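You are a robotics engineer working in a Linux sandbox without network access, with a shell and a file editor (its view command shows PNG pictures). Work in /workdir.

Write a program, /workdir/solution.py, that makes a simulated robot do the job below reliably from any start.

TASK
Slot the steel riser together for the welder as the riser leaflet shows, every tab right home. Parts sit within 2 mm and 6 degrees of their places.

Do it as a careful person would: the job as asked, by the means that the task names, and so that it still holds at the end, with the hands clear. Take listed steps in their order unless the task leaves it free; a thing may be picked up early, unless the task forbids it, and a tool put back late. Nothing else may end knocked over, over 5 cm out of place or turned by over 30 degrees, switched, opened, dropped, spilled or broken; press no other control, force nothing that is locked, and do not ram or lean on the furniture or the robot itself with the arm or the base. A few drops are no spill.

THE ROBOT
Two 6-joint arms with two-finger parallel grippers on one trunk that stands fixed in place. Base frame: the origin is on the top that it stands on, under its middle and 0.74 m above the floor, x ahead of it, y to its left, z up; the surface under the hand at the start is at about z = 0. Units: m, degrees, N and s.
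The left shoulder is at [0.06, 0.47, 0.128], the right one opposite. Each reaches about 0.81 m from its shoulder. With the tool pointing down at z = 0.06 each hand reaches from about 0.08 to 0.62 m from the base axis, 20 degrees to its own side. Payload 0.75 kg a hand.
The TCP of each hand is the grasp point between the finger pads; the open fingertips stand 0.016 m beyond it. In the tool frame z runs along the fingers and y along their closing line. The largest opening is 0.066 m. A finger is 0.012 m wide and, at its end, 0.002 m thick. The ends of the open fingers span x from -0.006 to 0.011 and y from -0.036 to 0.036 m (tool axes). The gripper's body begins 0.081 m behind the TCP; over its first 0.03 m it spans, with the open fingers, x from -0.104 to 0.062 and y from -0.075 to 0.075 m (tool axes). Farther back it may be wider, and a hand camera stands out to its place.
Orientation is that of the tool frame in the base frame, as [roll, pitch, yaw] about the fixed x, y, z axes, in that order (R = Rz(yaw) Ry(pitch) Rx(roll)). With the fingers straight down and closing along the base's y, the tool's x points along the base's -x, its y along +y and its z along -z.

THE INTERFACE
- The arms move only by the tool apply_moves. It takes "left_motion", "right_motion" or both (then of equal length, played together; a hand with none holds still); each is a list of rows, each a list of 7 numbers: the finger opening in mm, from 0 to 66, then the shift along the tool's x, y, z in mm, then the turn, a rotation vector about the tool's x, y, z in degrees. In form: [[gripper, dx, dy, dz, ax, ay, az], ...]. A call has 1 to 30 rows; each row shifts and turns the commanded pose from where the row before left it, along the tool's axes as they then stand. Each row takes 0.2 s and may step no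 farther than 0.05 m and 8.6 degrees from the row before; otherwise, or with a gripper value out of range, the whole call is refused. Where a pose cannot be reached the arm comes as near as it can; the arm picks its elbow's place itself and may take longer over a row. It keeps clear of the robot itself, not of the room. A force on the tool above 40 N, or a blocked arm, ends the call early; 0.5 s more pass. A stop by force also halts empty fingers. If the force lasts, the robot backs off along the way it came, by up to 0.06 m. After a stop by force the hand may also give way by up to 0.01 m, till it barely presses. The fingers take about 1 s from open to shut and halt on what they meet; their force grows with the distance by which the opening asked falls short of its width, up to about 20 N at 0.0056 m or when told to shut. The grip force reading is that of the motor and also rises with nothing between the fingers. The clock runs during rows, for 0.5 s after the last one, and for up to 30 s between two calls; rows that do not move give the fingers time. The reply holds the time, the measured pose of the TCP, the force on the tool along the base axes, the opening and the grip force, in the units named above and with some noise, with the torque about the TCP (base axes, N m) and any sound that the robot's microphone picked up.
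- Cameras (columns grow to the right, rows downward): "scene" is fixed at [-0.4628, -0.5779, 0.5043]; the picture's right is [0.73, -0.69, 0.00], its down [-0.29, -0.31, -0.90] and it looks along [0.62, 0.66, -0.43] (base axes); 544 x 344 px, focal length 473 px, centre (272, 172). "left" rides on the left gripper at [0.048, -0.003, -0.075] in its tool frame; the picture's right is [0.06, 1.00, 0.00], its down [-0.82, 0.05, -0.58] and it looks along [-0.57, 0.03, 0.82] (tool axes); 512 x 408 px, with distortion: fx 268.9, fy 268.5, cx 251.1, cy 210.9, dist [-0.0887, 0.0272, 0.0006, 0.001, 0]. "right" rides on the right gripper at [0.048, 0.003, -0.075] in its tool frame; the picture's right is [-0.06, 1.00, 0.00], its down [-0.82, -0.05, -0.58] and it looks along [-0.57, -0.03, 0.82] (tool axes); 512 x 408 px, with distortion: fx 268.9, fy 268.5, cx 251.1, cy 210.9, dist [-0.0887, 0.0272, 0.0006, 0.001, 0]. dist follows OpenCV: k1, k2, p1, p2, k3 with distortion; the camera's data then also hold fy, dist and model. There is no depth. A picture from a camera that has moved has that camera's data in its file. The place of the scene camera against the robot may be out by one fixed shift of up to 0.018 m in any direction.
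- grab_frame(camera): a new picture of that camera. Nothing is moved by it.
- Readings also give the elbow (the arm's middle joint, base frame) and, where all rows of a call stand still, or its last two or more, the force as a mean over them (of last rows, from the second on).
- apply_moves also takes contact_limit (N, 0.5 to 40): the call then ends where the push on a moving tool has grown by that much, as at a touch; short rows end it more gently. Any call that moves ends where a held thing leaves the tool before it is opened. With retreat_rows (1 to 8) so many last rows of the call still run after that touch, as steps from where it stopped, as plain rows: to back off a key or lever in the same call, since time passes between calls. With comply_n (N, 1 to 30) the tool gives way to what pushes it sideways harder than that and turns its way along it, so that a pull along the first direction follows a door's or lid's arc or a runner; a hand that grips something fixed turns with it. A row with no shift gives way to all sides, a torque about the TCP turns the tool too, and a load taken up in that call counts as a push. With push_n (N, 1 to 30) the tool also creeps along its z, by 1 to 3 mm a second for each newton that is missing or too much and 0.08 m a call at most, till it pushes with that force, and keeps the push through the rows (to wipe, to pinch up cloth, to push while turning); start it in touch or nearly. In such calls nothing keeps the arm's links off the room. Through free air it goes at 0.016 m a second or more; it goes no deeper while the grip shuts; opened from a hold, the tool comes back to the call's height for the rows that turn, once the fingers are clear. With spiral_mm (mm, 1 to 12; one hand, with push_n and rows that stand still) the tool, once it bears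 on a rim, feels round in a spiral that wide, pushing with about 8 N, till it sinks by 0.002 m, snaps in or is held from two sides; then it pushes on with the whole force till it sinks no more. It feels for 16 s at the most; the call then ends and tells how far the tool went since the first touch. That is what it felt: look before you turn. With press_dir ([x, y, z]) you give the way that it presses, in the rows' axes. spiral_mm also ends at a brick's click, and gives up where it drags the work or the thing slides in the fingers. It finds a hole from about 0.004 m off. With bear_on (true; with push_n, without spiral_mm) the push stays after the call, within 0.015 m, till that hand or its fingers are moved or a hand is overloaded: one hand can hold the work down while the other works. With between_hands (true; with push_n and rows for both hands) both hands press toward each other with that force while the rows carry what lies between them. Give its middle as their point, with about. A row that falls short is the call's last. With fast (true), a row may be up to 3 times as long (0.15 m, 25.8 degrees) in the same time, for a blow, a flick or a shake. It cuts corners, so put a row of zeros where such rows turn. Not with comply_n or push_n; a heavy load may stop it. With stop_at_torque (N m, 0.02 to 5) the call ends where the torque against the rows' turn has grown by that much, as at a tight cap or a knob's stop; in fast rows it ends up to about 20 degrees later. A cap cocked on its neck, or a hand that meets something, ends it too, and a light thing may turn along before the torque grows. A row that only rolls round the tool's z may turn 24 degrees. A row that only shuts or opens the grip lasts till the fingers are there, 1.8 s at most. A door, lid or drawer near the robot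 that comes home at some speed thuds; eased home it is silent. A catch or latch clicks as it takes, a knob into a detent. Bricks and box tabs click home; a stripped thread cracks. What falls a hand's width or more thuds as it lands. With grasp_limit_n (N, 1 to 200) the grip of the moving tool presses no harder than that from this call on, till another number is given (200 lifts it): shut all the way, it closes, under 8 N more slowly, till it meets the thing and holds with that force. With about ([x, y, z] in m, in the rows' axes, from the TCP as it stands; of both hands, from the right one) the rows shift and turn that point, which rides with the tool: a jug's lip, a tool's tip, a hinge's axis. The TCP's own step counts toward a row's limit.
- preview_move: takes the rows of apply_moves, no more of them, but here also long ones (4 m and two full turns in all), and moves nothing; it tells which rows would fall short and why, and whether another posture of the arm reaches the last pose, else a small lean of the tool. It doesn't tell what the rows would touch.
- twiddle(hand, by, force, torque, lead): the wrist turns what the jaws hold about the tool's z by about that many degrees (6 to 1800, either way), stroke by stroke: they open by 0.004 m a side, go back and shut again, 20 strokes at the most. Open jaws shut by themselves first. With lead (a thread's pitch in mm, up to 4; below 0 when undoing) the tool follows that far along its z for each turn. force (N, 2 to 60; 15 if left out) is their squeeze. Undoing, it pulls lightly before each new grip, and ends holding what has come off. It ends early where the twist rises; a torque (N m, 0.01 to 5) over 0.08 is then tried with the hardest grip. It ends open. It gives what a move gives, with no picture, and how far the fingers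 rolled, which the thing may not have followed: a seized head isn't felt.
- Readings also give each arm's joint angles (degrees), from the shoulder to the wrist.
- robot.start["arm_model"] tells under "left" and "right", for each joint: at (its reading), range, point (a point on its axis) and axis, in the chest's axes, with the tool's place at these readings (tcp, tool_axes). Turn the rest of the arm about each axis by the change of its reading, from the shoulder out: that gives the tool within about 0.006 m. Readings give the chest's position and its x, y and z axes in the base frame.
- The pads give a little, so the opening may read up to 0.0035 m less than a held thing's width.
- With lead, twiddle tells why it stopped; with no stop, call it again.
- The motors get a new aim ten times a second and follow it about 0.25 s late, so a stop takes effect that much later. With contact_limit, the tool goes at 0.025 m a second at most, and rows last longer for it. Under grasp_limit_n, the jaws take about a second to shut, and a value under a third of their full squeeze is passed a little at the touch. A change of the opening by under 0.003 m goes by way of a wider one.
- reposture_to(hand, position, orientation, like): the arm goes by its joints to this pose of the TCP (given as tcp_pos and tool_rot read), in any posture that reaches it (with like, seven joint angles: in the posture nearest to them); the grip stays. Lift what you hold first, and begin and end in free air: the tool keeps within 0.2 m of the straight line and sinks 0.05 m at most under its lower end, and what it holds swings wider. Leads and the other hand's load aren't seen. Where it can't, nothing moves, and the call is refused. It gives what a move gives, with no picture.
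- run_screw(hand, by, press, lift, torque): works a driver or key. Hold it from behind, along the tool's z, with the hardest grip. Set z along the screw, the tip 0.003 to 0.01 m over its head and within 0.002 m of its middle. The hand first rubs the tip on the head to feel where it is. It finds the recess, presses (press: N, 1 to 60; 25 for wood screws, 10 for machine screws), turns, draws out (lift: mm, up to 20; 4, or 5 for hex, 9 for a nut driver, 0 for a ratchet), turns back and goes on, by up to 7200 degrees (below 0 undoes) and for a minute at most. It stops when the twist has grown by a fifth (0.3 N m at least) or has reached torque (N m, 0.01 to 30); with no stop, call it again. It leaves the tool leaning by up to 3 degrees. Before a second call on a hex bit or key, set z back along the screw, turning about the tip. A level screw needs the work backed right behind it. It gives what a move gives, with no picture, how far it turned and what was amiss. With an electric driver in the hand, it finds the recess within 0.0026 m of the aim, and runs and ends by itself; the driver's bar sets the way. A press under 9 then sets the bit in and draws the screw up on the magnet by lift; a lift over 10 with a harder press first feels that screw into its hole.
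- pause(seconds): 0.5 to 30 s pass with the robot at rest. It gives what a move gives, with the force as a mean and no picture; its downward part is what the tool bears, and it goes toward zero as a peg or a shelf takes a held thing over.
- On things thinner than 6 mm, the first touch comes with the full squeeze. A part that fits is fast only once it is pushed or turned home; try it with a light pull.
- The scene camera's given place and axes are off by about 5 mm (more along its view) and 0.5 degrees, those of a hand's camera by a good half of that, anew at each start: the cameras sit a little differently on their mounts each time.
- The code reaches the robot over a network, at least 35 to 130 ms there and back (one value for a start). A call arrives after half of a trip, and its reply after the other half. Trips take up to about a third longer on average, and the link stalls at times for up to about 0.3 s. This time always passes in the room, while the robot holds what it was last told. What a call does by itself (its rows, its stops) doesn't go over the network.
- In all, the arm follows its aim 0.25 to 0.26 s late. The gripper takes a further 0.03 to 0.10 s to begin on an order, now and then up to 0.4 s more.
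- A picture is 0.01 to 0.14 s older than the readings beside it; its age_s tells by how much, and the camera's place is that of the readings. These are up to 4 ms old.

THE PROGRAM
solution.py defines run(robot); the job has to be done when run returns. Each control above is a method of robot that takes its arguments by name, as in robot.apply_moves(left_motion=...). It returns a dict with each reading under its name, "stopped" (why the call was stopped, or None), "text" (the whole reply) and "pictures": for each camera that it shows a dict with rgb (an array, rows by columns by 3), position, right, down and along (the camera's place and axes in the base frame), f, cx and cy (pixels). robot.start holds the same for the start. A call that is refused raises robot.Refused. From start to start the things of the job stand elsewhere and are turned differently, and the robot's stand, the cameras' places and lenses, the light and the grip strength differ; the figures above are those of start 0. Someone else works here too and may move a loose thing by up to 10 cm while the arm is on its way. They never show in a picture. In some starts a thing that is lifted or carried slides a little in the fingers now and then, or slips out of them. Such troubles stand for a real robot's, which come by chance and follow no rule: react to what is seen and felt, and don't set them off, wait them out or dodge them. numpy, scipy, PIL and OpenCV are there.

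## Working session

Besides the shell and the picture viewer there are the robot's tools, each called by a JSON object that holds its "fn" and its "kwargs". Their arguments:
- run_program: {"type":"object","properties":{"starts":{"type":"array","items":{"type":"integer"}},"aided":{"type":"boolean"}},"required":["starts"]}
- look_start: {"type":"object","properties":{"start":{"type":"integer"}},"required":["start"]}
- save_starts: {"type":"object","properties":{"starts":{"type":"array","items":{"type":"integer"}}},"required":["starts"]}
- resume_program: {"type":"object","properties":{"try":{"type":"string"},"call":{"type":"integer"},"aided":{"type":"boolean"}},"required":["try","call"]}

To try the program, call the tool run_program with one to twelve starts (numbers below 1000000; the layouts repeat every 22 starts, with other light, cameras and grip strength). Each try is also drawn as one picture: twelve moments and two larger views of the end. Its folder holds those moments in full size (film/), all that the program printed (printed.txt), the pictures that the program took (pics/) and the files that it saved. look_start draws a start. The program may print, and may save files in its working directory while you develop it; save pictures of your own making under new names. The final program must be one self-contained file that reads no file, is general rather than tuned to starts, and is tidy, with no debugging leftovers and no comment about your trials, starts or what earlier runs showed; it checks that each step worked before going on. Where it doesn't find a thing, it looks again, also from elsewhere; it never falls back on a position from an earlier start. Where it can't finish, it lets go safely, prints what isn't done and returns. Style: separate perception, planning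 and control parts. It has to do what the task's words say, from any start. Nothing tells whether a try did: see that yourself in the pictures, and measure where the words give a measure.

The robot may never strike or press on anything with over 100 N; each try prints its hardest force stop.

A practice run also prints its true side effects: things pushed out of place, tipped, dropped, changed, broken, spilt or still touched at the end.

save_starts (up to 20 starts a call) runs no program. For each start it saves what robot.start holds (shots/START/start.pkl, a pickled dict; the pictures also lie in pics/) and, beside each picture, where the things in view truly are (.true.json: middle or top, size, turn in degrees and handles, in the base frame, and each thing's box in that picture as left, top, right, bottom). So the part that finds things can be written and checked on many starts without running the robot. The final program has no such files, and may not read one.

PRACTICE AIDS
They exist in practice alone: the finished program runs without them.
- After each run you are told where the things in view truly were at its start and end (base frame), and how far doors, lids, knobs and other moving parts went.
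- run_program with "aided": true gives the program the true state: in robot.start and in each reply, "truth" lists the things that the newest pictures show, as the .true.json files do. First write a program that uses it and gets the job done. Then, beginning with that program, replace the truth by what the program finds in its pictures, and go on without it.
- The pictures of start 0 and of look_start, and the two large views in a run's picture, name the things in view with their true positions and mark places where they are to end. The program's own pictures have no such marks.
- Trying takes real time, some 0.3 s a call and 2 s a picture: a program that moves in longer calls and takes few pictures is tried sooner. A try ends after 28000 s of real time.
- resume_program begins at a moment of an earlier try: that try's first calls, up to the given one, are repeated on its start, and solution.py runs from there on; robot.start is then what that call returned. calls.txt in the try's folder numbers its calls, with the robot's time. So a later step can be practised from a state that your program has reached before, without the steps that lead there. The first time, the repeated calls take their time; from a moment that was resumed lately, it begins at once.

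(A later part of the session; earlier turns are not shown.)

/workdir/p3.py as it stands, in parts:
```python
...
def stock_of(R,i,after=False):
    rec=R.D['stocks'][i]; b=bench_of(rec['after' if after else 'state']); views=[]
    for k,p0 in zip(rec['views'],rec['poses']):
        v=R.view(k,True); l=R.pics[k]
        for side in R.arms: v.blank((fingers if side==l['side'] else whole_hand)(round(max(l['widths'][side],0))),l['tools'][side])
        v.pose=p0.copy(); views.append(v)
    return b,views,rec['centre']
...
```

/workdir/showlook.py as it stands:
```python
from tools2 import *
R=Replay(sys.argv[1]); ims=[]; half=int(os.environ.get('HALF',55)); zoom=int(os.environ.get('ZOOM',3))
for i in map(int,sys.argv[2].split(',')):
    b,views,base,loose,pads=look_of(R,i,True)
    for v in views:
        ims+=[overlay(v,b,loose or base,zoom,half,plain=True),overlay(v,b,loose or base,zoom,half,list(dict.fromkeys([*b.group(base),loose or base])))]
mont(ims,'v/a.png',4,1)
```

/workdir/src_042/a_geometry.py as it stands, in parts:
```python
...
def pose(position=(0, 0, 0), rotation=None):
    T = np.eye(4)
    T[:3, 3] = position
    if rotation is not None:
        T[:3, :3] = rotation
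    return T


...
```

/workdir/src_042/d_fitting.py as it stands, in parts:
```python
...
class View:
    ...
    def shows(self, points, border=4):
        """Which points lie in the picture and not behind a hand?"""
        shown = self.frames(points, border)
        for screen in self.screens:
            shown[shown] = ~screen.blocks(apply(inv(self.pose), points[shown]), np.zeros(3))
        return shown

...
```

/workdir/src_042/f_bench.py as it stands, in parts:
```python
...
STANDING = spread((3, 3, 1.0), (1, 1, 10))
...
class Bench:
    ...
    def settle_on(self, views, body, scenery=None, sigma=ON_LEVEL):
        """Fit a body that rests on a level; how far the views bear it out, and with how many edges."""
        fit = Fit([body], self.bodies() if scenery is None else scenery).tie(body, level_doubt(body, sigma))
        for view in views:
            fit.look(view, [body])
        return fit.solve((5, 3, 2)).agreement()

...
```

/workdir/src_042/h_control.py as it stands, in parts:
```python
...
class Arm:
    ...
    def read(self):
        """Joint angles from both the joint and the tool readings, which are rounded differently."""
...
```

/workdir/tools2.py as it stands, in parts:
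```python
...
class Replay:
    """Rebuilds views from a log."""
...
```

{"fn": "run_program", "kwargs": {"starts": [126,127,128,129,130,131,132,133,134,135,136,137], "aided": true}}

```text
start 126: the program ran to its end; ended at 815 s after 726 calls; force stops 0; side effects: none; picture: runs/043_start126/film.png
truly, at the start (base frame, m): cheek plate middle [0.129, 0.356, 0.045], turned 5.0 degrees; cross web middle [0.137, 0.264, 0.04], turned 5.0 degrees; tabbed gusset middle [0.132, -0.113, 0.034], turned 0.0 degrees; short bush middle [0.252, -0.049, 0.011], turned -93.0 degrees; cheek plate middle [0.133, 0.31, 0.045], turned 5.0 degrees; cross web middle [0.141, 0.219, 0.04], turned 5.0 degrees; tabbed gusset middle [0.132, -0.159, 0.034], turned 0.0 degrees; short bush middle [-0.006, -0.134, 0.011], turned 11.0 degrees; slotted top plate middle [0.196, -0.159, 0.021], turned -90.0 degrees; tall boss middle [0.261, -0.36, 0.014], turned -169.0 degrees; brass pilot middle [0.116, -0.293, 0.02], turned 26.0 degrees; riser leaflet middle [0.405, 0.046, 0.133], turned -96.0 degrees; bush rack middle [0.13, -0.175, 0.009], turned -90.0 degrees; slotted sole plate middle [0.13, 0.05, 0.006], turned -90.0 degrees; plate rack middle [0.135, 0.287, 0.008], turned -85.0 degrees; blue heel post middle [0.328, -0.438, 0.027], turned -90.0 degrees
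truly, at the end (base frame, m): cheek plate middle [0.147, 0.05, 0.041], turned -90.0 degrees; cross web middle [0.13, 0.02, 0.036], turned 0.0 degrees; tabbed gusset middle [0.094, 0.05, 0.03], turned -180.0 degrees; short bush middle [0.13, 0.124, 0.013], turned -94.0 degrees; cheek plate middle [0.113, 0.05, 0.041], turned -90.0 degrees; cross web middle [0.13, 0.08, 0.036], turned 0.0 degrees; tabbed gusset middle [0.166, 0.05, 0.03], turned 0.0 degrees; short bush middle [0.13, -0.024, 0.013], turned -18.0 degrees; slotted top plate middle [0.131, 0.05, 0.076], turned -90.0 degrees; tall boss middle [0.131, 0.051, 0.086], turned -116.0 degrees; brass pilot middle [0.13, 0.05, 0.109], turned 36.0 degrees; plate rack middle [0.134, 0.29, 0.008], turned -85.0 degrees; bush rack middle [0.13, -0.176, 0.009], turned -90.0 degrees; black rest button middle [0.274, -0.438, 0.023], turned -90.0 degrees; slotted sole plate middle [0.13, 0.05, 0.006], turned -90.0 degrees; blue heel post middle [0.328, -0.438, 0.027], turned -90.0 degrees
All parts of the riser are home.

start 127: the program ran to its end; ended at 725 s after 745 calls; force stops 0; side effects: none; picture: runs/043_start127/film.png
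truly, at the start (base frame, m): cheek plate middle [0.158, 0.348, 0.045], turned -4.0 degrees; cross web middle [0.152, 0.256, 0.04], turned -4.0 degrees; tabbed gusset middle [0.128, -0.086, 0.034], turned 0.0 degrees; short bush middle [0.207, -0.329, 0.011], turned -15.0 degrees; cheek plate middle [0.155, 0.302, 0.045], turned -4.0 degrees; cross web middle [0.149, 0.21, 0.04], turned -4.0 degrees; tabbed gusset middle [0.128, -0.132, 0.034], turned 0.0 degrees; short bush middle [0.179, -0.23, 0.016], turned 38.0 degrees; slotted top plate middle [0.192, -0.132, 0.021], turned -90.0 degrees; tall boss middle [0.004, -0.304, 0.014], turned 11.0 degrees; brass pilot middle [0.359, -0.246, 0.02], turned 61.0 degrees; riser leaflet middle [0.36, 0.101, 0.133], turned -91.0 degrees; plate rack middle [0.153, 0.279, 0.008], turned -94.0 degrees; bush rack middle [0.126, -0.148, 0.009], turned -90.0 degrees; slotted sole plate middle [0.13, 0.05, 0.006], turned -90.0 degrees; red guide post middle [0.436, -0.438, 0.043], turned -90.0 degrees
truly, at the end (base frame, m): cheek plate middle [0.113, 0.05, 0.041], turned -90.0 degrees; cross web middle [0.13, 0.08, 0.036], turned 0.0 degrees; tabbed gusset middle [0.094, 0.05, 0.03], turned 180.0 degrees; short bush middle [0.13, -0.024, 0.013], turned 22.0 degrees; cheek plate middle [0.147, 0.05, 0.041], turned -90.0 degrees; cross web middle [0.13, 0.02, 0.036], turned 0.0 degrees; tabbed gusset middle [0.166, 0.05, 0.03], turned 0.0 degrees; short bush middle [0.13, 0.124, 0.013], turned 79.0 degrees; slotted top plate middle [0.13, 0.051, 0.076], turned -90.0 degrees; tall boss middle [0.13, 0.051, 0.086], turned -127.0 degrees; brass pilot middle [0.13, 0.051, 0.109], turned 109.0 degrees; plate rack middle [0.153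, 0.281, 0.008], turned -93.0 degrees; bush rack middle [0.126, -0.148, 0.009], turned -90.0 degrees; riser leaflet middle [0.36, 0.101, 0.133], turned -91.0 degrees; slotted sole plate middle [0.13, 0.05, 0.006], turned -90.0 degrees; post rack middle [0.355, -0.492, 0.01], turned -90.0 degrees
All parts of the riser are home.

start 128: the program ran to its end; ended at 765 s after 717 calls; force stops 0; side effects: none; picture: runs/043_start128/film.png
truly, at the start (base frame, m): cheek plate middle [0.155, 0.346, 0.045], turned -15.0 degrees; cross web middle [0.132, 0.257, 0.04], turned -15.0 degrees; tabbed gusset middle [0.132, -0.113, 0.034], turned 0.0 degrees; short bush middle [0.246, 0.069, 0.011], turned -89.0 degrees; cheek plate middle [0.143, 0.302, 0.045], turned -15.0 degrees; cross web middle [0.12, 0.213, 0.04], turned -15.0 degrees; tabbed gusset middle [0.132, -0.159, 0.034], turned 0.0 degrees; short bush middle [0.06, -0.341, 0.011], turned -126.0 degrees; slotted top plate middle [0.196, -0.159, 0.021], turned -90.0 degrees; tall boss middle [0.176, -0.351, 0.014], turned -56.0 degrees; brass pilot middle [0.254, -0.14, 0.02], turned -153.0 degrees; riser leaflet middle [0.405, -0.031, 0.133], turned -97.0 degrees; slotted sole plate middle [0.13, 0.05, 0.006], turned -90.0 degrees; bush rack middle [0.13, -0.175, 0.009], turned -90.0 degrees; plate rack middle [0.137, 0.279, 0.008], turned -105.0 degrees; blue heel post middle [0.328, -0.438, 0.027], turned -90.0 degrees
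truly, at the end (base frame, m): cheek plate middle [0.113, 0.05, 0.041], turned -90.0 degrees; cross web middle [0.13, 0.08, 0.036], turned 0.0 degrees; tabbed gusset middle [0.094, 0.05, 0.03], turned -180.0 degrees; short bush middle [0.13, 0.124, 0.013], turned -102.0 degrees; cheek plate middle [0.147, 0.05, 0.041], turned -90.0 degrees; cross web middle [0.13, 0.02, 0.036], turned 0.0 degrees; tabbed gusset middle [0.166, 0.05, 0.03], turned 0.0 degrees; short bush middle [0.13, -0.024, 0.013], turned 148.0 degrees; slotted top plate middle [0.131, 0.05, 0.076], turned -90.0 degrees; tall boss middle [0.131, 0.051, 0.086], turned -19.0 degrees; brass pilot middle [0.131, 0.051, 0.109], turned -120.0 degrees; plate rack middle [0.138, 0.281, 0.008], turned -105.0 degrees; bush rack middle [0.13, -0.175, 0.009], turned -90.0 degrees; black rest button middle [0.274, -0.438, 0.023], turned -90.0 degrees; blue heel post middle [0.328, -0.438, 0.027], turned -90.0 degrees; slotted sole plate middle [0.13, 0.05, 0.006], turned -90.0 degrees
All parts of the riser are home.

start 129: the program ran to its end; ended at 749 s after 748 calls; force stops 0; side effects: none; picture: runs/043_start129/film.png
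truly, at the start (base frame, m): cheek plate middle [0.189, 0.351, 0.045], turned -27.0 degrees; cross web middle [0.147, 0.269, 0.04], turned -27.0 degrees; tabbed gusset middle [0.132, -0.113, 0.034], turned 0.0 degrees; short bush middle [0.098, -0.317, 0.011], turned -165.0 degrees; cheek plate middle [0.168, 0.31, 0.045], turned -27.0 degrees; cross web middle [0.127, 0.228, 0.04], turned -27.0 degrees; tabbed gusset middle [0.132, -0.159, 0.034], turned 0.0 degrees; short bush middle [0.032, -0.339, 0.011], turned 0.0 degrees; slotted top plate middle [0.196, -0.159, 0.021], turned -90.0 degrees; tall boss middle [0.239, -0.335, 0.014], turned 59.0 degrees; brass pilot middle [0.242, -0.014, 0.02], turned 92.0 degrees; riser leaflet middle [0.397, 0.086, 0.133], turned -94.0 degrees; plate rack middle [0.158, 0.289, 0.008], turned -117.0 degrees; slotted sole plate middle [0.13, 0.05, 0.006], turned -90.0 degrees; bush rack middle [0.13, -0.175, 0.009], turned -90.0 degrees; blue heel post middle [0.328, -0.438, 0.027], turned -90.0 degrees
truly, at the end (base frame, m): cheek plate middle [0.113, 0.05, 0.041], turned -90.0 degrees; cross web middle [0.13, 0.02, 0.036], turned 0.0 degrees; tabbed gusset middle [0.094, 0.05, 0.03], turned -180.0 degrees; short bush middle [0.13, -0.024, 0.013], turned -153.0 degrees; cheek plate middle [0.147, 0.05, 0.041], turned -90.0 degrees; cross web middle [0.13, 0.08, 0.036], turned 0.0 degrees; tabbed gusset middle [0.166, 0.05, 0.03], turned 0.0 degrees; short bush middle [0.13, 0.124, 0.013], turned -156.0 degrees; slotted top plate middle [0.13, 0.05, 0.076], turned -90.0 degrees; tall boss middle [0.13, 0.05, 0.086], turned 94.0 degrees; brass pilot middle [0.13, 0.05, 0.109], turned 84.0 degrees; plate rack middle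 [0.158, 0.291, 0.008], turned -117.0 degrees; bush rack middle [0.13, -0.175, 0.009], turned -90.0 degrees; slotted sole plate middle [0.13, 0.05, 0.006], turned -90.0 degrees; blue heel post middle [0.328, -0.438, 0.027], turned -90.0 degrees; riser leaflet middle [0.397, 0.086, 0.133], turned -94.0 degrees
All parts of the riser are home.

start 130: the program ran to its end; ended at 803 s after 708 calls; force stops 0; side effects: none; picture: runs/043_start130/film.png
truly, at the start (base frame, m): cheek plate middle [0.131, 0.329, 0.045], turned 13.0 degrees; cross web middle [0.152, 0.239, 0.04], turned 13.0 degrees; tabbed gusset middle [0.132, -0.113, 0.034], turned 0.0 degrees; short bush middle [-0.013, -0.297, 0.011], turned -175.0 degrees; cheek plate middle [0.142, 0.284, 0.045], turned 13.0 degrees; cross web middle [0.163, 0.194, 0.04], turned 13.0 degrees; tabbed gusset middle [0.132, -0.159, 0.034], turned 0.0 degrees; short bush middle [-0.003, -0.213, 0.011], turned -102.0 degrees; slotted top plate middle [0.196, -0.159, 0.021], turned -90.0 degrees; tall boss middle [0.193, -0.372, 0.014], turned 141.0 degrees; brass pilot middle [-0.001, -0.132, 0.009], turned -93.0 degrees; riser leaflet middle [0.415, -0.004, 0.133], turned -104.0 degrees; plate rack middle [0.147, 0.261, 0.008], turned -77.0 degrees; bush rack middle [0.13, -0.175, 0.009], turned -90.0 degrees; slotted sole plate middle [0.13, 0.05, 0.006], turned -90.0 degrees; post rack middle [0.355, -0.492, 0.01], turned -90.0 degrees
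truly, at the end (base frame, m): cheek plate middle [0.113, 0.05, 0.041], turned -90.0 degrees; cross web middle [0.13, 0.02, 0.036], turned 0.0 degrees; tabbed gusset middle [0.094, 0.05, 0.03], turned -180.0 degrees; short bush middle [0.13, -0.024, 0.013], turned 164.0 degrees; cheek plate middle [0.147, 0.05, 0.041], turned -90.0 degrees; cross web middle [0.13, 0.08, 0.036], turned 0.0 degrees; tabbed gusset middle [0.166, 0.05, 0.03], turned 0.0 degrees; short bush middle [0.13, 0.124, 0.013], turned -119.0 degrees; slotted top plate middle [0.13, 0.051, 0.076], turned -90.0 degrees; tall boss middle [0.13, 0.051, 0.086], turned -166.0 degrees; brass pilot middle [0.13, 0.051, 0.109], turned -123.0 degrees; plate rack middle [0.146, 0.264, 0.008], turned -77.0 degrees; bush rack middle [0.13, -0.175, 0.009], turned -90.0 degrees; blue heel post middle [0.328, -0.438, 0.027], turned -90.0 degrees; slotted sole plate middle [0.13, 0.05, 0.006], turned -90.0 degrees; post rack middle [0.355, -0.492, 0.01], turned -90.0 degrees
All parts of the riser are home.

start 131: the program ran to its end; ended at 748 s after 711 calls; force stops 0; side effects: none; picture: runs/043_start131/film.png
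truly, at the start (base frame, m): cheek plate middle [0.09, 0.34, 0.045], turned 21.0 degrees; cross web middle [0.123, 0.254, 0.04], turned 21.0 degrees; tabbed gusset middle [0.112, -0.093, 0.034], turned 1.0 degrees; cheek plate middle [0.106, 0.297, 0.045], turned 21.0 degrees; cross web middle [0.139, 0.211, 0.04], turned 21.0 degrees; tabbed gusset middle [0.113, -0.139, 0.034], turned 1.0 degrees; short bush middle [-0.011, -0.266, 0.011], turned -119.0 degrees; slotted top plate middle [0.177, -0.138, 0.021], turned -89.0 degrees; tall boss middle [-0.028, -0.205, 0.014], turned 51.0 degrees; brass pilot middle [0.115, -0.322, 0.02], turned 129.0 degrees; riser leaflet middle [0.391, 0.067, 0.133], turned -87.0 degrees; slotted sole plate middle [0.13, 0.05, 0.006], turned -90.0 degrees; bush rack middle [0.112, -0.155, 0.009], turned -89.0 degrees; plate rack middle [0.115, 0.275, 0.008], turned -69.0 degrees; blue heel post middle [0.328, -0.438, 0.027], turned -90.0 degrees; black rest button middle [0.274, -0.438, 0.023], turned -90.0 degrees
truly, at the end (base frame, m): cheek plate middle [0.147, 0.05, 0.041], turned 90.0 degrees; cross web middle [0.13, 0.08, 0.036], turned 0.0 degrees; tabbed gusset middle [0.166, 0.05, 0.03], turned 0.0 degrees; short bush middle [0.13, 0.124, 0.013], turned -114.0 degrees; cheek plate middle [0.113, 0.05, 0.041], turned 90.0 degrees; cross web middle [0.13, 0.02, 0.036], turned 0.0 degrees; tabbed gusset middle [0.094, 0.05, 0.03], turned -180.0 degrees; short bush middle [0.13, -0.024, 0.013], turned -150.0 degrees; slotted top plate middle [0.13, 0.05, 0.076], turned -90.0 degrees; tall boss middle [0.13, 0.05, 0.086], turned 16.0 degrees; brass pilot middle [0.13, 0.05, 0.109], turned 142.0 degrees; plate rack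 middle [0.114, 0.277, 0.008], turned -69.0 degrees; bush rack middle [0.112, -0.155, 0.009], turned -89.0 degrees; black rest button middle [0.274, -0.438, 0.023], turned -90.0 degrees; slotted sole plate middle [0.13, 0.05, 0.006], turned -90.0 degrees; blue heel post middle [0.328, -0.438, 0.027], turned -90.0 degrees
All parts of the riser are home.

start 132: the program ran to its end; ended at 940 s after 830 calls; force stops 0; side effects: none; picture: runs/043_start132/film.png
truly, at the start (base frame, m): cheek plate middle [0.107, 0.336, 0.045], turned 20.0 degrees; cross web middle [0.138, 0.25, 0.04], turned 20.0 degrees; tabbed gusset middle [0.132, -0.113, 0.034], turned 0.0 degrees; short bush middle [-0.005, -0.214, 0.011], turned 165.0 degrees; cheek plate middle [0.122, 0.293, 0.045], turned 20.0 degrees; cross web middle [0.154, 0.206, 0.04], turned 20.0 degrees; tabbed gusset middle [0.132, -0.159, 0.034], turned 0.0 degrees; short bush middle [-0.013, -0.124, 0.011], turned 166.0 degrees; slotted top plate middle [0.196, -0.159, 0.021], turned -90.0 degrees; tall boss middle [0.316, -0.312, 0.014], turned 169.0 degrees; brass pilot middle [0.264, -0.102, 0.02], turned 85.0 degrees; riser leaflet middle [0.402, -0.012, 0.133], turned -94.0 degrees; plate rack middle [0.13, 0.271, 0.008], turned -70.0 degrees; bush rack middle [0.13, -0.175, 0.009], turned -90.0 degrees; slotted sole plate middle [0.13, 0.05, 0.006], turned -90.0 degrees
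truly, at the end (base frame, m): cheek plate middle [0.147, 0.05, 0.041], turned 90.0 degrees; cross web middle [0.13, 0.02, 0.036], turned 0.0 degrees; tabbed gusset middle [0.094, 0.05, 0.03], turned 180.0 degrees; short bush middle [0.13, -0.024, 0.013], turned 123.0 degrees; cheek plate middle [0.113, 0.05, 0.041], turned 90.0 degrees; cross web middle [0.13, 0.08, 0.036], turned 0.0 degrees; tabbed gusset middle [0.166, 0.05, 0.03], turned 0.0 degrees; short bush middle [0.13, 0.124, 0.013], turned 152.0 degrees; slotted top plate middle [0.13, 0.049, 0.076], turned -90.0 degrees; tall boss middle [0.13, 0.049, 0.086], turned -142.0 degrees; brass pilot middle [0.13, 0.049, 0.109], turned 47.0 degrees; plate rack middle [0.128, 0.278, 0.008], turned -70.0 degrees; bush rack middle [0.13, -0.176, 0.009], turned -90.0 degrees; slotted sole plate middle [0.13, 0.05, 0.006], turned -90.0 degrees; post rack middle [0.355, -0.492, 0.01], turned -90.0 degrees; riser leaflet middle [0.402, -0.012, 0.133], turned -94.0 degrees
All parts of the riser are home.

start 133: the program ran to its end; ended at 734 s after 781 calls; force stops 0; side effects: none; picture: runs/043_start133/film.png
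truly, at the start (base frame, m): cheek plate middle [0.141, 0.346, 0.045], turned -23.0 degrees; cross web middle [0.105, 0.262, 0.04], turned -23.0 degrees; tabbed gusset middle [0.125, -0.109, 0.034], turned -3.0 degrees; short bush middle [0.352, -0.298, 0.011], turned -31.0 degrees; cheek plate middle [0.123, 0.304, 0.045], turned -23.0 degrees; cross web middle [0.086, 0.22, 0.04], turned -23.0 degrees; tabbed gusset middle [0.122, -0.155, 0.034], turned -3.0 degrees; short bush middle [0.168, -0.375, 0.011], turned 123.0 degrees; slotted top plate middle [0.186, -0.158, 0.021], turned -93.0 degrees; tall boss middle [-0.023, -0.172, 0.014], turned 29.0 degrees; brass pilot middle [0.253, 0.117, 0.02], turned -179.0 degrees; red guide post middle [0.436, -0.438, 0.043], turned -90.0 degrees; blue heel post middle [0.382, -0.492, 0.027], turned -90.0 degrees; red guide post middle [0.436, -0.546, 0.043], turned -90.0 degrees; blue heel post middle [0.328, -0.438, 0.027], turned -90.0 degrees; black rest button middle [0.328, -0.492, 0.023], turned -90.0 degrees
truly, at the end (base frame, m): cheek plate middle [0.113, 0.05, 0.041], turned -90.0 degrees; cross web middle [0.13, 0.08, 0.036], turned 0.0 degrees; tabbed gusset middle [0.094, 0.05, 0.03], turned 180.0 degrees; short bush middle [0.13, -0.024, 0.013], turned 26.0 degrees; cheek plate middle [0.147, 0.05, 0.041], turned -90.0 degrees; cross web middle [0.13, 0.02, 0.036], turned 0.0 degrees; tabbed gusset middle [0.166, 0.05, 0.03], turned 0.0 degrees; short bush middle [0.13, 0.124, 0.013], turned 26.0 degrees; slotted top plate middle [0.13, 0.05, 0.076], turned -90.0 degrees; tall boss middle [0.13, 0.05, 0.086], turned 15.0 degrees; brass pilot middle [0.13, 0.05, 0.109], turned 179.0 degrees;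 plate rack middle [0.114, 0.285, 0.008], turned -113.0 degrees; bush rack middle [0.12, -0.171, 0.009], turned -93.0 degrees; black rest button middle [0.274, -0.438, 0.023], turned -90.0 degrees; riser leaflet middle [0.381, 0.091, 0.133], turned -90.0 degrees; slotted sole plate middle [0.13, 0.05, 0.006], turned -90.0 degrees
All parts of the riser are home.

start 134: the program ran to its end; ended at 717 s after 747 calls; force stops 0; side effects: none; picture: runs/043_start134/film.png
truly, at the start (base frame, m): cheek plate middle [0.161, 0.358, 0.045], turned 14.0 degrees; cross web middle [0.184, 0.268, 0.04], turned 14.0 degrees; tabbed gusset middle [0.132, -0.113, 0.034], turned 0.0 degrees; cheek plate middle [0.173, 0.313, 0.045], turned 14.0 degrees; cross web middle [0.195, 0.224, 0.04], turned 14.0 degrees; tabbed gusset middle [0.132, -0.159, 0.034], turned 0.0 degrees; short bush middle [0.015, -0.345, 0.011], turned 115.0 degrees; slotted top plate middle [0.196, -0.159, 0.021], turned -90.0 degrees; tall boss middle [0.139, -0.339, 0.014], turned -159.0 degrees; brass pilot middle [0.343, -0.337, 0.02], turned 166.0 degrees; riser leaflet middle [0.378, 0.092, 0.133], turned -90.0 degrees; slotted sole plate middle [0.13, 0.05, 0.006], turned -90.0 degrees; bush rack middle [0.13, -0.175, 0.009], turned -90.0 degrees; plate rack middle [0.178, 0.291, 0.008], turned -76.0 degrees; blue heel post middle [0.328, -0.438, 0.027], turned -90.0 degrees; black rest button middle [0.274, -0.438, 0.023], turned -90.0 degrees
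truly, at the end (base frame, m): cheek plate middle [0.147, 0.05, 0.041], turned -90.0 degrees; cross web middle [0.13, 0.02, 0.036], turned 0.0 degrees; tabbed gusset middle [0.094, 0.05, 0.03], turned -180.0 degrees; short bush middle [0.13, 0.124, 0.013], turned -17.0 degrees; cheek plate middle [0.113, 0.05, 0.041], turned -90.0 degrees; cross web middle [0.13, 0.08, 0.036], turned 0.0 degrees; tabbed gusset middle [0.166, 0.05, 0.03], turned 0.0 degrees; short bush middle [0.13, -0.024, 0.013], turned -14.0 degrees; slotted top plate middle [0.13, 0.05, 0.076], turned -91.0 degrees; tall boss middle [0.13, 0.05, 0.086], turned -136.0 degrees; brass pilot middle [0.13, 0.05, 0.109], turned -144.0 degrees; plate rack middle [0.177, 0.293, 0.008], turned -76.0 degrees; bush rack middle [0.13, -0.175, 0.009], turned -90.0 degrees; black rest button middle [0.274, -0.438, 0.023], turned -90.0 degrees; riser leaflet middle [0.378, 0.092, 0.133], turned -90.0 degrees; slotted sole plate middle [0.13, 0.05, 0.006], turned -90.0 degrees
All parts of the riser are home.

start 135: the program ran to its end; ended at 866 s after 758 calls; force stops 0; side effects: none; picture: runs/043_start135/film.png
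truly, at the start (base frame, m): cheek plate middle [0.189, 0.338, 0.045], turned -6.0 degrees; cross web middle [0.179, 0.247, 0.04], turned -6.0 degrees; tabbed gusset middle [0.113, -0.12, 0.034], turned 4.0 degrees; short bush middle [0.23, 0.076, 0.011], turned 144.0 degrees; cheek plate middle [0.184, 0.292, 0.045], turned -6.0 degrees; cross web middle [0.174, 0.201, 0.04], turned -6.0 degrees; tabbed gusset middle [0.116, -0.166, 0.034], turned 4.0 degrees; short bush middle [0.169, -0.252, 0.016], turned 14.0 degrees; slotted top plate middle [0.18, -0.162, 0.021], turned -86.0 degrees; tall boss middle [0.243, -0.027, 0.014], turned 3.0 degrees; brass pilot middle [0.258, -0.071, 0.02], turned 147.0 degrees; riser leaflet middle [0.395, 0.061, 0.133], turned -87.0 degrees; plate rack middle [0.181, 0.27, 0.008], turned -96.0 degrees; slotted sole plate middle [0.13, 0.05, 0.006], turned -90.0 degrees; bush rack middle [0.115, -0.182, 0.009], turned -86.0 degrees
truly, at the end (base frame, m): cheek plate middle [0.113, 0.05, 0.041], turned -90.0 degrees; cross web middle [0.13, 0.02, 0.036], turned 0.0 degrees; tabbed gusset middle [0.094, 0.05, 0.03], turned -180.0 degrees; short bush middle [0.13, 0.124, 0.013], turned 121.0 degrees; cheek plate middle [0.147, 0.05, 0.041], turned -90.0 degrees; cross web middle [0.13, 0.08, 0.036], turned 0.0 degrees; tabbed gusset middle [0.166, 0.05, 0.03], turned 0.0 degrees; short bush middle [0.13, -0.024, 0.013], turned 30.0 degrees; slotted top plate middle [0.13, 0.05, 0.076], turned -90.0 degrees; tall boss middle [0.13, 0.05, 0.086], turned -16.0 degrees; brass pilot middle [0.13, 0.05, 0.109], turned 171.0 degrees; plate rack middle [0.181, 0.273, 0.008], turned -97.0 degrees; bush rack middle [0.115, -0.182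, 0.009], turned -86.0 degrees; slotted sole plate middle [0.13, 0.05, 0.006], turned -90.0 degrees; riser leaflet middle [0.395, 0.061, 0.133], turned -87.0 degrees; post rack middle [0.355, -0.492, 0.01], turned -90.0 degrees
All parts of the riser are home.

start 136: the program ran to its end; ended at 757 s after 710 calls; force stops 0; side effects: none; picture: runs/043_start136/film.png
truly, at the start (base frame, m): cheek plate middle [0.14, 0.34, 0.045], turned 12.0 degrees; cross web middle [0.159, 0.25, 0.04], turned 12.0 degrees; tabbed gusset middle [0.102, -0.111, 0.034], turned 1.0 degrees; short bush middle [0.018, 0.219, 0.011], turned -52.0 degrees; cheek plate middle [0.149, 0.295, 0.045], turned 12.0 degrees; cross web middle [0.168, 0.205, 0.04], turned 12.0 degrees; tabbed gusset middle [0.103, -0.157, 0.034], turned 1.0 degrees; short bush middle [-0.001, -0.294, 0.011], turned 71.0 degrees; slotted top plate middle [0.167, -0.157, 0.021], turned -89.0 degrees; tall boss middle [0.24, -0.186, 0.014], turned -67.0 degrees; brass pilot middle [0.236, 0.027, 0.02], turned 151.0 degrees; riser leaflet middle [0.386, 0.017, 0.133], turned -92.0 degrees; plate rack middle [0.154, 0.272, 0.008], turned -78.0 degrees; slotted sole plate middle [0.13, 0.05, 0.006], turned -90.0 degrees; bush rack middle [0.101, -0.174, 0.009], turned -89.0 degrees; red guide post middle [0.436, -0.438, 0.043], turned -90.0 degrees
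truly, at the end (base frame, m): cheek plate middle [0.113, 0.05, 0.041], turned -90.0 degrees; cross web middle [0.13, 0.08, 0.036], turned 0.0 degrees; tabbed gusset middle [0.094, 0.05, 0.03], turned 180.0 degrees; short bush middle [0.13, 0.124, 0.013], turned -30.0 degrees; cheek plate middle [0.147, 0.05, 0.041], turned -90.0 degrees; cross web middle [0.13, 0.02, 0.036], turned 0.0 degrees; tabbed gusset middle [0.166, 0.05, 0.03], turned 0.0 degrees; short bush middle [0.13, -0.024, 0.013], turned 45.0 degrees; slotted top plate middle [0.13, 0.05, 0.076], turned -90.0 degrees; tall boss middle [0.13, 0.049, 0.086], turned -47.0 degrees; brass pilot middle [0.13, 0.049, 0.109], turned 141.0 degrees; plate rack middle [0.153, 0.276, 0.008], turned -78.0 degrees; bush rack middle [0.101, -0.174, 0.009], turned -89.0 degrees; slotted sole plate middle [0.13, 0.05, 0.006], turned -90.0 degrees; riser leaflet middle [0.386, 0.017, 0.133], turned -92.0 degrees; post rack middle [0.355, -0.492, 0.01], turned -90.0 degrees
All parts of the riser are home.

start 137: the program ran to its end; ended at 838 s after 743 calls; force stops 0; side effects: none; picture: runs/043_start137/film.png
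truly, at the start (base frame, m): cheek plate middle [0.165, 0.355, 0.045], turned 11.0 degrees; cross web middle [0.182, 0.264, 0.04], turned 11.0 degrees; tabbed gusset middle [0.132, -0.113, 0.034], turned 0.0 degrees; short bush middle [-0.002, -0.174, 0.011], turned -91.0 degrees; cheek plate middle [0.173, 0.31, 0.045], turned 11.0 degrees; cross web middle [0.191, 0.219, 0.04], turned 11.0 degrees; tabbed gusset middle [0.132, -0.159, 0.034], turned 0.0 degrees; slotted top plate middle [0.196, -0.159, 0.021], turned -90.0 degrees; tall boss middle [0.175, -0.321, 0.014], turned -50.0 degrees; brass pilot middle [0.192, -0.253, 0.025], turned -156.0 degrees; riser leaflet middle [0.394, 0.075, 0.133], turned -94.0 degrees; red guide post middle [0.436, -0.438, 0.043], turned -90.0 degrees; blue heel post middle [0.328, -0.438, 0.027], turned -90.0 degrees; plate rack middle [0.178, 0.287, 0.008], turned -79.0 degrees; slotted sole plate middle [0.13, 0.05, 0.006], turned -90.0 degrees; bush rack middle [0.13, -0.175, 0.009], turned -90.0 degrees
truly, at the end (base frame, m): cheek plate middle [0.147, 0.05, 0.041], turned -90.0 degrees; cross web middle [0.13, 0.02, 0.036], turned 0.0 degrees; tabbed gusset middle [0.094, 0.05, 0.03], turned -180.0 degrees; short bush middle [0.13, 0.124, 0.013], turned -105.0 degrees; cheek plate middle [0.113, 0.05, 0.041], turned -90.0 degrees; cross web middle [0.13, 0.08, 0.036], turned 0.0 degrees; tabbed gusset middle [0.166, 0.05, 0.03], turned 1.0 degrees; short bush middle [0.13, -0.024, 0.013], turned 51.0 degrees; slotted top plate middle [0.13, 0.051, 0.076], turned -90.0 degrees; tall boss middle [0.131, 0.051, 0.086], turned -29.0 degrees; brass pilot middle [0.131, 0.05, 0.109], turned -127.0 degrees; plate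 rack middle [0.177, 0.29, 0.008], turned -79.0 degrees; bush rack middle [0.13, -0.175, 0.009], turned -90.0 degrees; slotted sole plate middle [0.13, 0.05, 0.006], turned -90.0 degrees; riser leaflet middle [0.394, 0.075, 0.133], turned -94.0 degrees; post rack middle [0.355, -0.492, 0.01], turned -90.0 degrees
All parts of the riser are home.
```

```bash
cd /workdir; for d in runs/043_*; do echo "== $d"; grep -E '^(TROUBLE|STOP|SETDOWN|FEEL|SOUND)' $d/ex.txt | cut -c1-170; grep -E '^STOCK' $d/ex.txt | sed -E 's/found.*missing/missing/' | cut -c1-140; done
```

```text
== runs/043_start126
TROUBLE [202s #156] the gusset is not where it was
STOCK 0 [57s #44] 12 views None missing [] cpu 38
STOCK 1 [229s #174] 4 views [ 130.3 -160.9   34.2] missing [] cpu 20
== runs/043_start127
STOCK 0 [54s #44] 12 views None missing [] cpu 35
== runs/043_start128
STOCK 0 [58s #44] 12 views None missing [] cpu 38
== runs/043_start129
STOCK 0 [55s #44] 12 views None missing [] cpu 35
== runs/043_start130
STOCK 0 [59s #44] 12 views None missing [] cpu 49
== runs/043_start131
STOCK 0 [57s #44] 12 views None missing [] cpu 45
== runs/043_start132
TROUBLE [93s #51] the short bush is not where it was
STOP [423s #379] apply_moves stopped in row 3 (left hand): the held thing left the tool; the commanded pose is now the measured one ["left joints allow a turn about the t
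TROUBLE [424s #379] the left arm was stopped: stopped in row 3 (left hand): the held thing left the tool; the commanded pose is now the measured one
STOP [679s #628] apply_moves stopped in row 1 (right hand): the held thing left the tool; the commanded pose is now the measured one ["right joints allow a turn about the
TROUBLE [680s #628] the right arm was stopped: stopped in row 1 (right hand): the held thing left the tool; the commanded pose is now the measured one
TROUBLE [831s #752] the brass pilot is not where it was
STOCK 0 [58s #44] 12 views None missing [] cpu 39
STOCK 1 [113s #65] 4 views [  -4.2 -214.6   11.8] missing [] cpu 3
STOCK 2 [451s #397] 4 views [118.6 293.1  90.5] missing [] cpu 11
STOCK 3 [705s #646] 4 views [ 196.2 -156.4   46.2] missing [] cpu 10
STOCK 4 [854s #767] 4 views [264.5 -99.3  19.5] missing [] cpu 4
== runs/043_start133
STOCK 0 [56s #44] 12 views None missing [] cpu 43
== runs/043_start134
STOCK 0 [55s #44] 12 views None missing [] cpu 35
== runs/043_start135
STOP [565s #541] apply_moves stopped in row 13 (right hand): the held thing left the tool; the commanded pose is now the measured one ["right joints allow a turn about th
TROUBLE [568s #541] the right arm was stopped: stopped in row 13 (right hand): the held thing left the tool; the commanded pose is now the measured one
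TROUBLE [692s #624] the tall boss is not where it was
STOCK 0 [57s #44] 12 views None missing [] cpu 43
STOCK 1 [615s #565] 8 views [132.4  50.1 108. ] missing [] cpu 15
STOCK 2 [723s #645] 7 views [246.4 -25.7  15.5] missing [] cpu 9
== runs/043_start136
STOCK 0 [58s #44] 12 views None missing [] cpu 37
== runs/043_start137
TROUBLE [156s #117] the short bush is not where it was
STOCK 0 [60s #44] 12 views None missing [] cpu 42
STOCK 1 [183s #135] 4 views [  -1.4 -172.6   12.3] missing [] cpu 4
```

```bash
cd /workdir && for s in 126 132 135 137; do echo "== $s"; grep -E -B3 '^TROUBLE.*not where' runs/043_start$s/ex.txt | cut -c1-200; grep -E '^STOCK [1-9]' runs/043_start$s/ex.txt | cut -c1-220; done; grep -E '^(PICK|HOME|TROUBLE)' runs/043_start135/ex.txt | tail -12 | cut -c1-160
```

```text
== 126
  look 14 [200s #152] 0.75 0.51 h1 cam 0.3 moved (0.1 0.6 0.0 | 0.3 0.2 0.0) cpu 0.2
    creep -0.1,-0.1,2.4/0.4 0.3,0.0,2.7/0.4 -0.6,-0.2,-0.2/0.3
  look 15 [202s #156] 0.75 0.45 h1 cam 0.1 moved (-0.2 -0.3 0.0 | -0.2 0.0 0.4) cpu 0.1
TROUBLE [202s #156] the gusset is not where it was
STOCK 1 [229s #174] 4 views [ 130.3 -160.9   34.2] found [('gusset', [130.0, -161.0, 16.0], 1, False)] missing [] cpu 20
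== 132
  look 0 [89s #46] 0.82 0.82 h1 cam 0.4 moved (0.3 0.2 0.2 | -0.1 0.1 -0.2) cpu 0.1
    creep 0.9,0.0,1.3/0.4 0.4,-0.1,1.8/0.4 0.2,0.4,1.9/0.3 -0.1,0.4,1.6/0.4
  look 1 [93s #51] 0.04 0.04 h1 cam 2.1 moved (3.0 -6.8 0.4 | 0.1 0.1 -0.1) cpu 0.1
TROUBLE [93s #51] the short bush is not where it was
--
HOME [824s #750] tall boss [1.2 0.7 0.3]
PICK [824s #750] brass pilot right [264.6 -99.3  11. ] seat sole plate [ 0.  0. 88.] lean 1 width 18 price 13
  look 81 [831s #752] 0.44 0.44 h1 cam 0.6 moved (-2.2 -1.2 -0.0 | -0.2 0.1 -0.3) cpu 0.1
TROUBLE [831s #752] the brass pilot is not where it was
STOCK 1 [113s #65] 4 views [  -4.2 -214.6   11.8] found [('t bush', [-0.0, -308.0, 11.0], 1, False)] missing [] cpu 3
STOCK 2 [451s #397] 4 views [118.6 293.1  90.5] found [(' plate', [116.0, 302.0, 16.0], 1, False)] missing [] cpu 11
STOCK 3 [705s #646] 4 views [ 196.2 -156.4   46.2] found [(' plate', [195.0, -160.0, 17.0], 1, False)] missing [] cpu 10
STOCK 4 [854s #767] 4 views [264.5 -99.3  19.5] found [(' pilot', [264.0, -100.0, 12.0], 1, False)] missing [] cpu 4
== 135
  look 69 [689s #620] 0.73 0.73 h1 cam 0.6 moved (0.0 0.2 0.3 | -0.2 0.1 -0.1) cpu 0.1
    creep -0.1,0.4,1.8/0.4 0.1,0.2,2.5/0.4 0.3,0.4,1.5/0.4
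  look 70 [692s #624] 0.07 0.07 h1 cam 2.5 moved (4.6 7.5 0.5 | -0.2 0.0 0.0) cpu 0.1
TROUBLE [692s #624] the tall boss is not where it was
STOCK 1 [615s #565] 8 views [132.4  50.1 108. ] found [(' plate', [118.0, 53.0, 80.0], 13, False)] missing [] cpu 15
STOCK 2 [723s #645] 7 views [246.4 -25.7  15.5] found [('l boss', [255.0, 58.0, 9.0], 1, False)] missing [] cpu 9
== 137
  look 7 [151s #110] 0.86 0.86 h1 cam 0.3 moved (1.0 0.1 0.0 | -0.2 0.2 -2.1) cpu 0.1
    creep 0.2,-1.5,-0.6/0.5 1.7,-4.1,-1.4/0.6 0.8,-2.3,-0.2/0.5 0.1,-1.7,1.8/0.6 -2.1,-0.3,0.2/0.5 -0.4,-0.2,-0.6/0.6
  look 8 [156s #117] 0.06 0.06 h1 cam 1.7 moved (3.6 -4.7 0.3 | 0.2 0.0 -0.0) cpu 0.1
TROUBLE [156s #117] the short bush is not where it was
STOCK 1 [183s #135] 4 views [  -1.4 -172.6   12.3] found [('t bush', [-14.0, -222.0, 11.0], 0, False)] missing [] cpu 4
PICK [480s #446] cross web left [179.3 247.3  17.2] seat sole plate [-30.   0.   0.] lean 1 width 6 price 12
HOME [547s #523] cross web [0.6 0.2 0.1]
PICK [547s #523] top plate right [ 185.1 -160.9   17.5] seat sole plate [ 0.  0. 60.] lean 2 width 56 price 7
TROUBLE [568s #541] the right arm was stopped: stopped in row 13 (right hand): the held thing left the tool; the commanded pose is now the measured one
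PICK [615s #565] top plate left [118.1  52.8  80.2] seat sole plate [ 0.  0. 60.] lean 13 width 56 price 12
HOME [681s #617] top plate [0.2 0.8 0.3]
PICK [681s #617] tall boss left [246.1 -25.8   9.2] seat sole plate [ 0.  0. 68.] lean 0 width 30 price 10
TROUBLE [692s #624] the tall boss is not where it was
PICK [723s #645] tall boss left [254.5  58.1   8.6] seat sole plate [ 0.  0. 68.] lean 1 width 30 price 7
HOME [784s #695] tall boss [0.3 0.8 0.1]
PICK [784s #695] brass pilot right [261.1 -70.   12. ] seat sole plate [ 0.  0. 88.] lean 0 width 18 price 13
HOME [844s #748] brass pilot [0.3 0.7 0.7]
```

```bash
cd /workdir && cat > q5.py <<'E'
import glob,re,collections,numpy as np
rows=collections.defaultdict(list); low=[]
for f in sorted(glob.glob('runs/03[018]_*/ex.txt')+glob.glob('runs/04[3-9]_*/ex.txt')+glob.glob('runs/05*/ex.txt')):
    mode=name=None; L=open(f).read().split('\n')
    for i,l in enumerate(L):
        if l.startswith('PICK'): mode='pick'; name=' '.join(l.split('] ')[1].split()[:2]).replace(' left','').replace(' right','')
        if l.startswith('PLACE'): mode='place'
        m=re.match(r'  look (\d+) \[.*?\] ([\d.]+) ([\d.]+)',l)
        if m:
            rows[mode,name].append((float(m[2]),float(m[3])))
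            if min(float(m[2]),float(m[3]))<0.5: low.append((f[5:-7],mode,name,m[1],m[2],m[3],L[i+1][:7]=='TROUBLE'))
for k,v in sorted(rows.items()):
    v=np.array(v); print(k,len(v),np.percentile(v[:,0],[1,5,50]).round(2),np.percentile(v[:,1],[1,5,50]).round(2))
for l in low: print(*l)
E
python q5.py
```

```text
('pick', 'brass pilot') 88 [0.44 0.51 0.66] [0.44 0.51 0.66]
('pick', 'cheek plate') 241 [0.45 0.72 0.8 ] [0.22 0.66 0.78]
('pick', 'cross web') 188 [0.55 0.68 0.79] [0.51 0.57 0.74]
('pick', 'gusset') 195 [0.71 0.73 0.8 ] [0.46 0.53 0.71]
('pick', 'short bush') 206 [0.06 0.67 0.79] [0.06 0.67 0.79]
('pick', 'tall boss') 120 [0.15 0.67 0.76] [0.15 0.67 0.76]
('pick', 'top plate') 100 [0.65 0.7  0.79] [0.66 0.69 0.76]
('place', 'brass pilot') 306 [0.7  0.74 0.83] [0.63 0.64 0.74]
('place', 'cheek plate') 460 [0.65 0.69 0.78] [0.68 0.7  0.76]
('place', 'cross web') 636 [0.76 0.8  0.84] [0.66 0.7  0.78]
('place', 'gusset') 490 [0.72 0.74 0.81] [0.66 0.7  0.79]
('place', 'short bush') 494 [0.7  0.73 0.8 ] [0.62 0.65 0.75]
('place', 'tall boss') 223 [0.66 0.7  0.82] [0.65 0.67 0.77]
('place', 'top plate') 231 [0.67 0.71 0.8 ] [0.7  0.72 0.77]
030_start19 pick gusset 15 0.78 0.48 False
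030_start33 pick brass pilot 77 0.41 0.41 True
030_start8 pick gusset 15 0.76 0.48 False
031_start0 pick tall boss 75 0.13 0.13 True
031_start1 pick cheek plate 37 0.46 0.46 False
031_start1 pick cheek plate 38 0.43 0.43 True
031_start1 pick tall boss 77 0.26 0.26 True
031_start1 pick brass pilot 87 0.49 0.49 False
031_start14 pick cheek plate 38 0.16 0.16 True
031_start15 pick gusset 15 0.75 0.46 False
031_start2 pick short bush 1 0.05 0.05 True
031_start3 pick cheek plate 40 0.44 0.44 True
038_start111 pick short bush 8 0.09 0.09 True
038_start116 pick gusset 14 0.73 0.44 True
038_start116 pick brass pilot 75 0.48 0.48 False
038_start120 pick short bush 7 0.08 0.08 True
038_start122 pick cheek plate 28 0.47 0.10 True
038_start122 pick cheek plate 30 0.50 0.39 True
038_start122 pick cheek plate 31 0.78 0.29 True
038_start122 pick cheek plate 32 0.77 0.19 True
038_start122 pick cheek plate 33 0.77 0.30 True
038_start122 pick cheek plate 34 0.77 0.27 True
038_start123 pick cross web 52 0.44 0.38 True
043_start126 pick gusset 15 0.75 0.45 True
043_start126 pick cross web 54 0.69 0.49 False
043_start132 pick short bush 1 0.04 0.04 True
043_start132 pick brass pilot 81 0.44 0.44 True
043_start135 pick tall boss 70 0.07 0.07 True
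043_start137 pick short bush 8 0.06 0.06 True
```

```bash
cd /workdir && cat > q6.py <<'E'
from p3 import *
out=[]
for run in sorted(glob.glob('runs/03[018]_*')+glob.glob('runs/043_*')):
    R=Replay(run); b,views,c=stock_of(R,0,True)
    rounds=[p for p in b.parts if p.kind.round]; b.parts=[p for p in b.parts if not p.kind.round]
    s=''
    for p in rounds:
        vs=[v for v in views if v.shows(p.pose[None,:3,3],-10)[0]]
        share,count=b.settle_on(vs,copy.copy(p),sigma=STANDING); s+=f' {p.name[-5:]} {share:.2f}/{count:.0f}'
    print(run[5:],s,flush=True)
E
python q6.py; HALF=70 python showlook.py runs/043_start132 81 && cp v/a.png v/b.png; HALF=110 ZOOM=3 python showlook.py runs/038_start123 51,52
```

```text
030_start10   bush 0.74/412  boss 0.69/308  bush 0.66/426 pilot 0.58/424
030_start12   boss 0.77/509  bush 0.72/242 pilot 0.66/420  bush 0.66/473
030_start19   bush 0.84/341  bush 0.78/411 pilot 0.76/336  boss 0.69/524
030_start23   bush 0.74/281  bush 0.75/427  boss 0.71/465 pilot 0.65/479
030_start29   bush 0.77/457 pilot 0.76/288  bush 0.68/495  boss 0.62/469
030_start33   bush 0.76/509  boss 0.72/568 pilot 0.70/228  bush 0.70/479
030_start38  pilot 0.79/384  bush 0.75/370  boss 0.70/468  bush 0.69/490
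030_start42   bush 0.80/486  bush 0.80/467  boss 0.76/453 pilot 0.61/479
030_start43  pilot 0.79/376  bush 0.73/435  boss 0.68/404  bush 0.60/527
030_start6   bush 0.78/427  bush 0.75/245 pilot 0.74/474  boss 0.72/537
030_start7   bush 0.81/463 pilot 0.78/296  bush 0.70/494  boss 0.67/477
030_start8   bush 0.78/416  boss 0.72/386  bush 0.71/512 pilot 0.63/319
031_start0   bush 0.72/427  boss 0.65/285  bush 0.63/482 pilot 0.62/476
031_start1   bush 0.74/280  bush 0.68/424 pilot 0.61/475  boss 0.62/519
031_start13   bush 0.78/486  boss 0.77/370 pilot 0.74/303  bush 0.73/293
031_start14  pilot 0.80/293  bush 0.77/312  bush 0.73/393  boss 0.70/266
031_start15  pilot 0.73/364  bush 0.71/400  boss 0.67/559  bush 0.65/483
031_start17   boss 0.77/481  bush 0.76/495  bush 0.72/587 pilot 0.64/207
031_start18   bush 0.76/344  bush 0.72/375 pilot 0.66/484  boss 0.65/537
031_start2   bush 0.82/331  boss 0.76/431  bush 0.70/535 pilot 0.62/236
031_start3   bush 0.75/485  boss 0.74/356  bush 0.72/502 pilot 0.66/432
031_start4   bush 0.82/402  bush 0.82/466 pilot 0.78/298  boss 0.77/631
031_start5   boss 0.73/559  bush 0.74/450  bush 0.73/497 pilot 0.66/393
031_start9  pilot 0.78/294  bush 0.72/641  bush 0.71/278  boss 0.70/654
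038_start100   boss 0.77/541  bush 0.78/306  bush 0.69/488 pilot 0.64/425
038_start107  pilot 0.74/310  bush 0.76/340  bush 0.76/371  boss 0.67/524
038_start111   bush 0.74/279  bush 0.71/422 pilot 0.66/475  boss 0.64/489
038_start114   bush 0.80/467 pilot 0.78/300  bush 0.78/415  boss 0.76/607
038_start116   bush 0.68/243  bush 0.69/428  boss 0.64/533 pilot 0.59/473
038_start118   bush 0.77/379  bush 0.77/498  boss 0.76/424 pilot 0.72/295
038_start120   bush 0.75/358  bush 0.66/473 pilot 0.60/420  boss 0.55/330
038_start121   bush 0.81/496  boss 0.72/546 pilot 0.72/242  bush 0.72/433
038_start122   boss 0.76/541  bush 0.71/232  bush 0.66/490 pilot 0.62/424
038_start123   bush 0.80/457  bush 0.76/291  boss 0.76/346 pilot 0.74/339
038_start124  pilot 0.78/294  bush 0.77/304  bush 0.74/392  boss 0.72/271
038_start125  pilot 0.66/367  bush 0.65/396  boss 0.65/555  bush 0.58/479
043_start126  pilot 0.75/379  bush 0.70/332  boss 0.68/462  bush 0.64/490
043_start127   boss 0.80/464  bush 0.75/488  bush 0.70/613 pilot 0.69/230
043_start128   bush 0.79/381  bush 0.79/340 pilot 0.73/481  boss 0.74/581
043_start129   bush 0.84/340  bush 0.80/389  boss 0.78/528 pilot 0.77/341
043_start130   bush 0.78/491  bush 0.76/457  boss 0.73/456 pilot 0.62/475
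043_start131  pilot 0.77/376  bush 0.76/464  boss 0.65/423  bush 0.64/520
043_start132   bush 0.74/456  boss 0.70/290  bush 0.66/471 pilot 0.64/469
043_start133   bush 0.78/280  bush 0.71/423 pilot 0.67/471  boss 0.64/549
043_start134   bush 0.84/336  boss 0.77/432  bush 0.75/562 pilot 0.64/237
043_start135   bush 0.76/420  boss 0.74/338  bush 0.73/496 pilot 0.70/394
043_start136   boss 0.75/621 pilot 0.73/298  bush 0.72/466  bush 0.70/408
043_start137   bush 0.75/497  boss 0.76/557  bush 0.75/451 pilot 0.69/406
```

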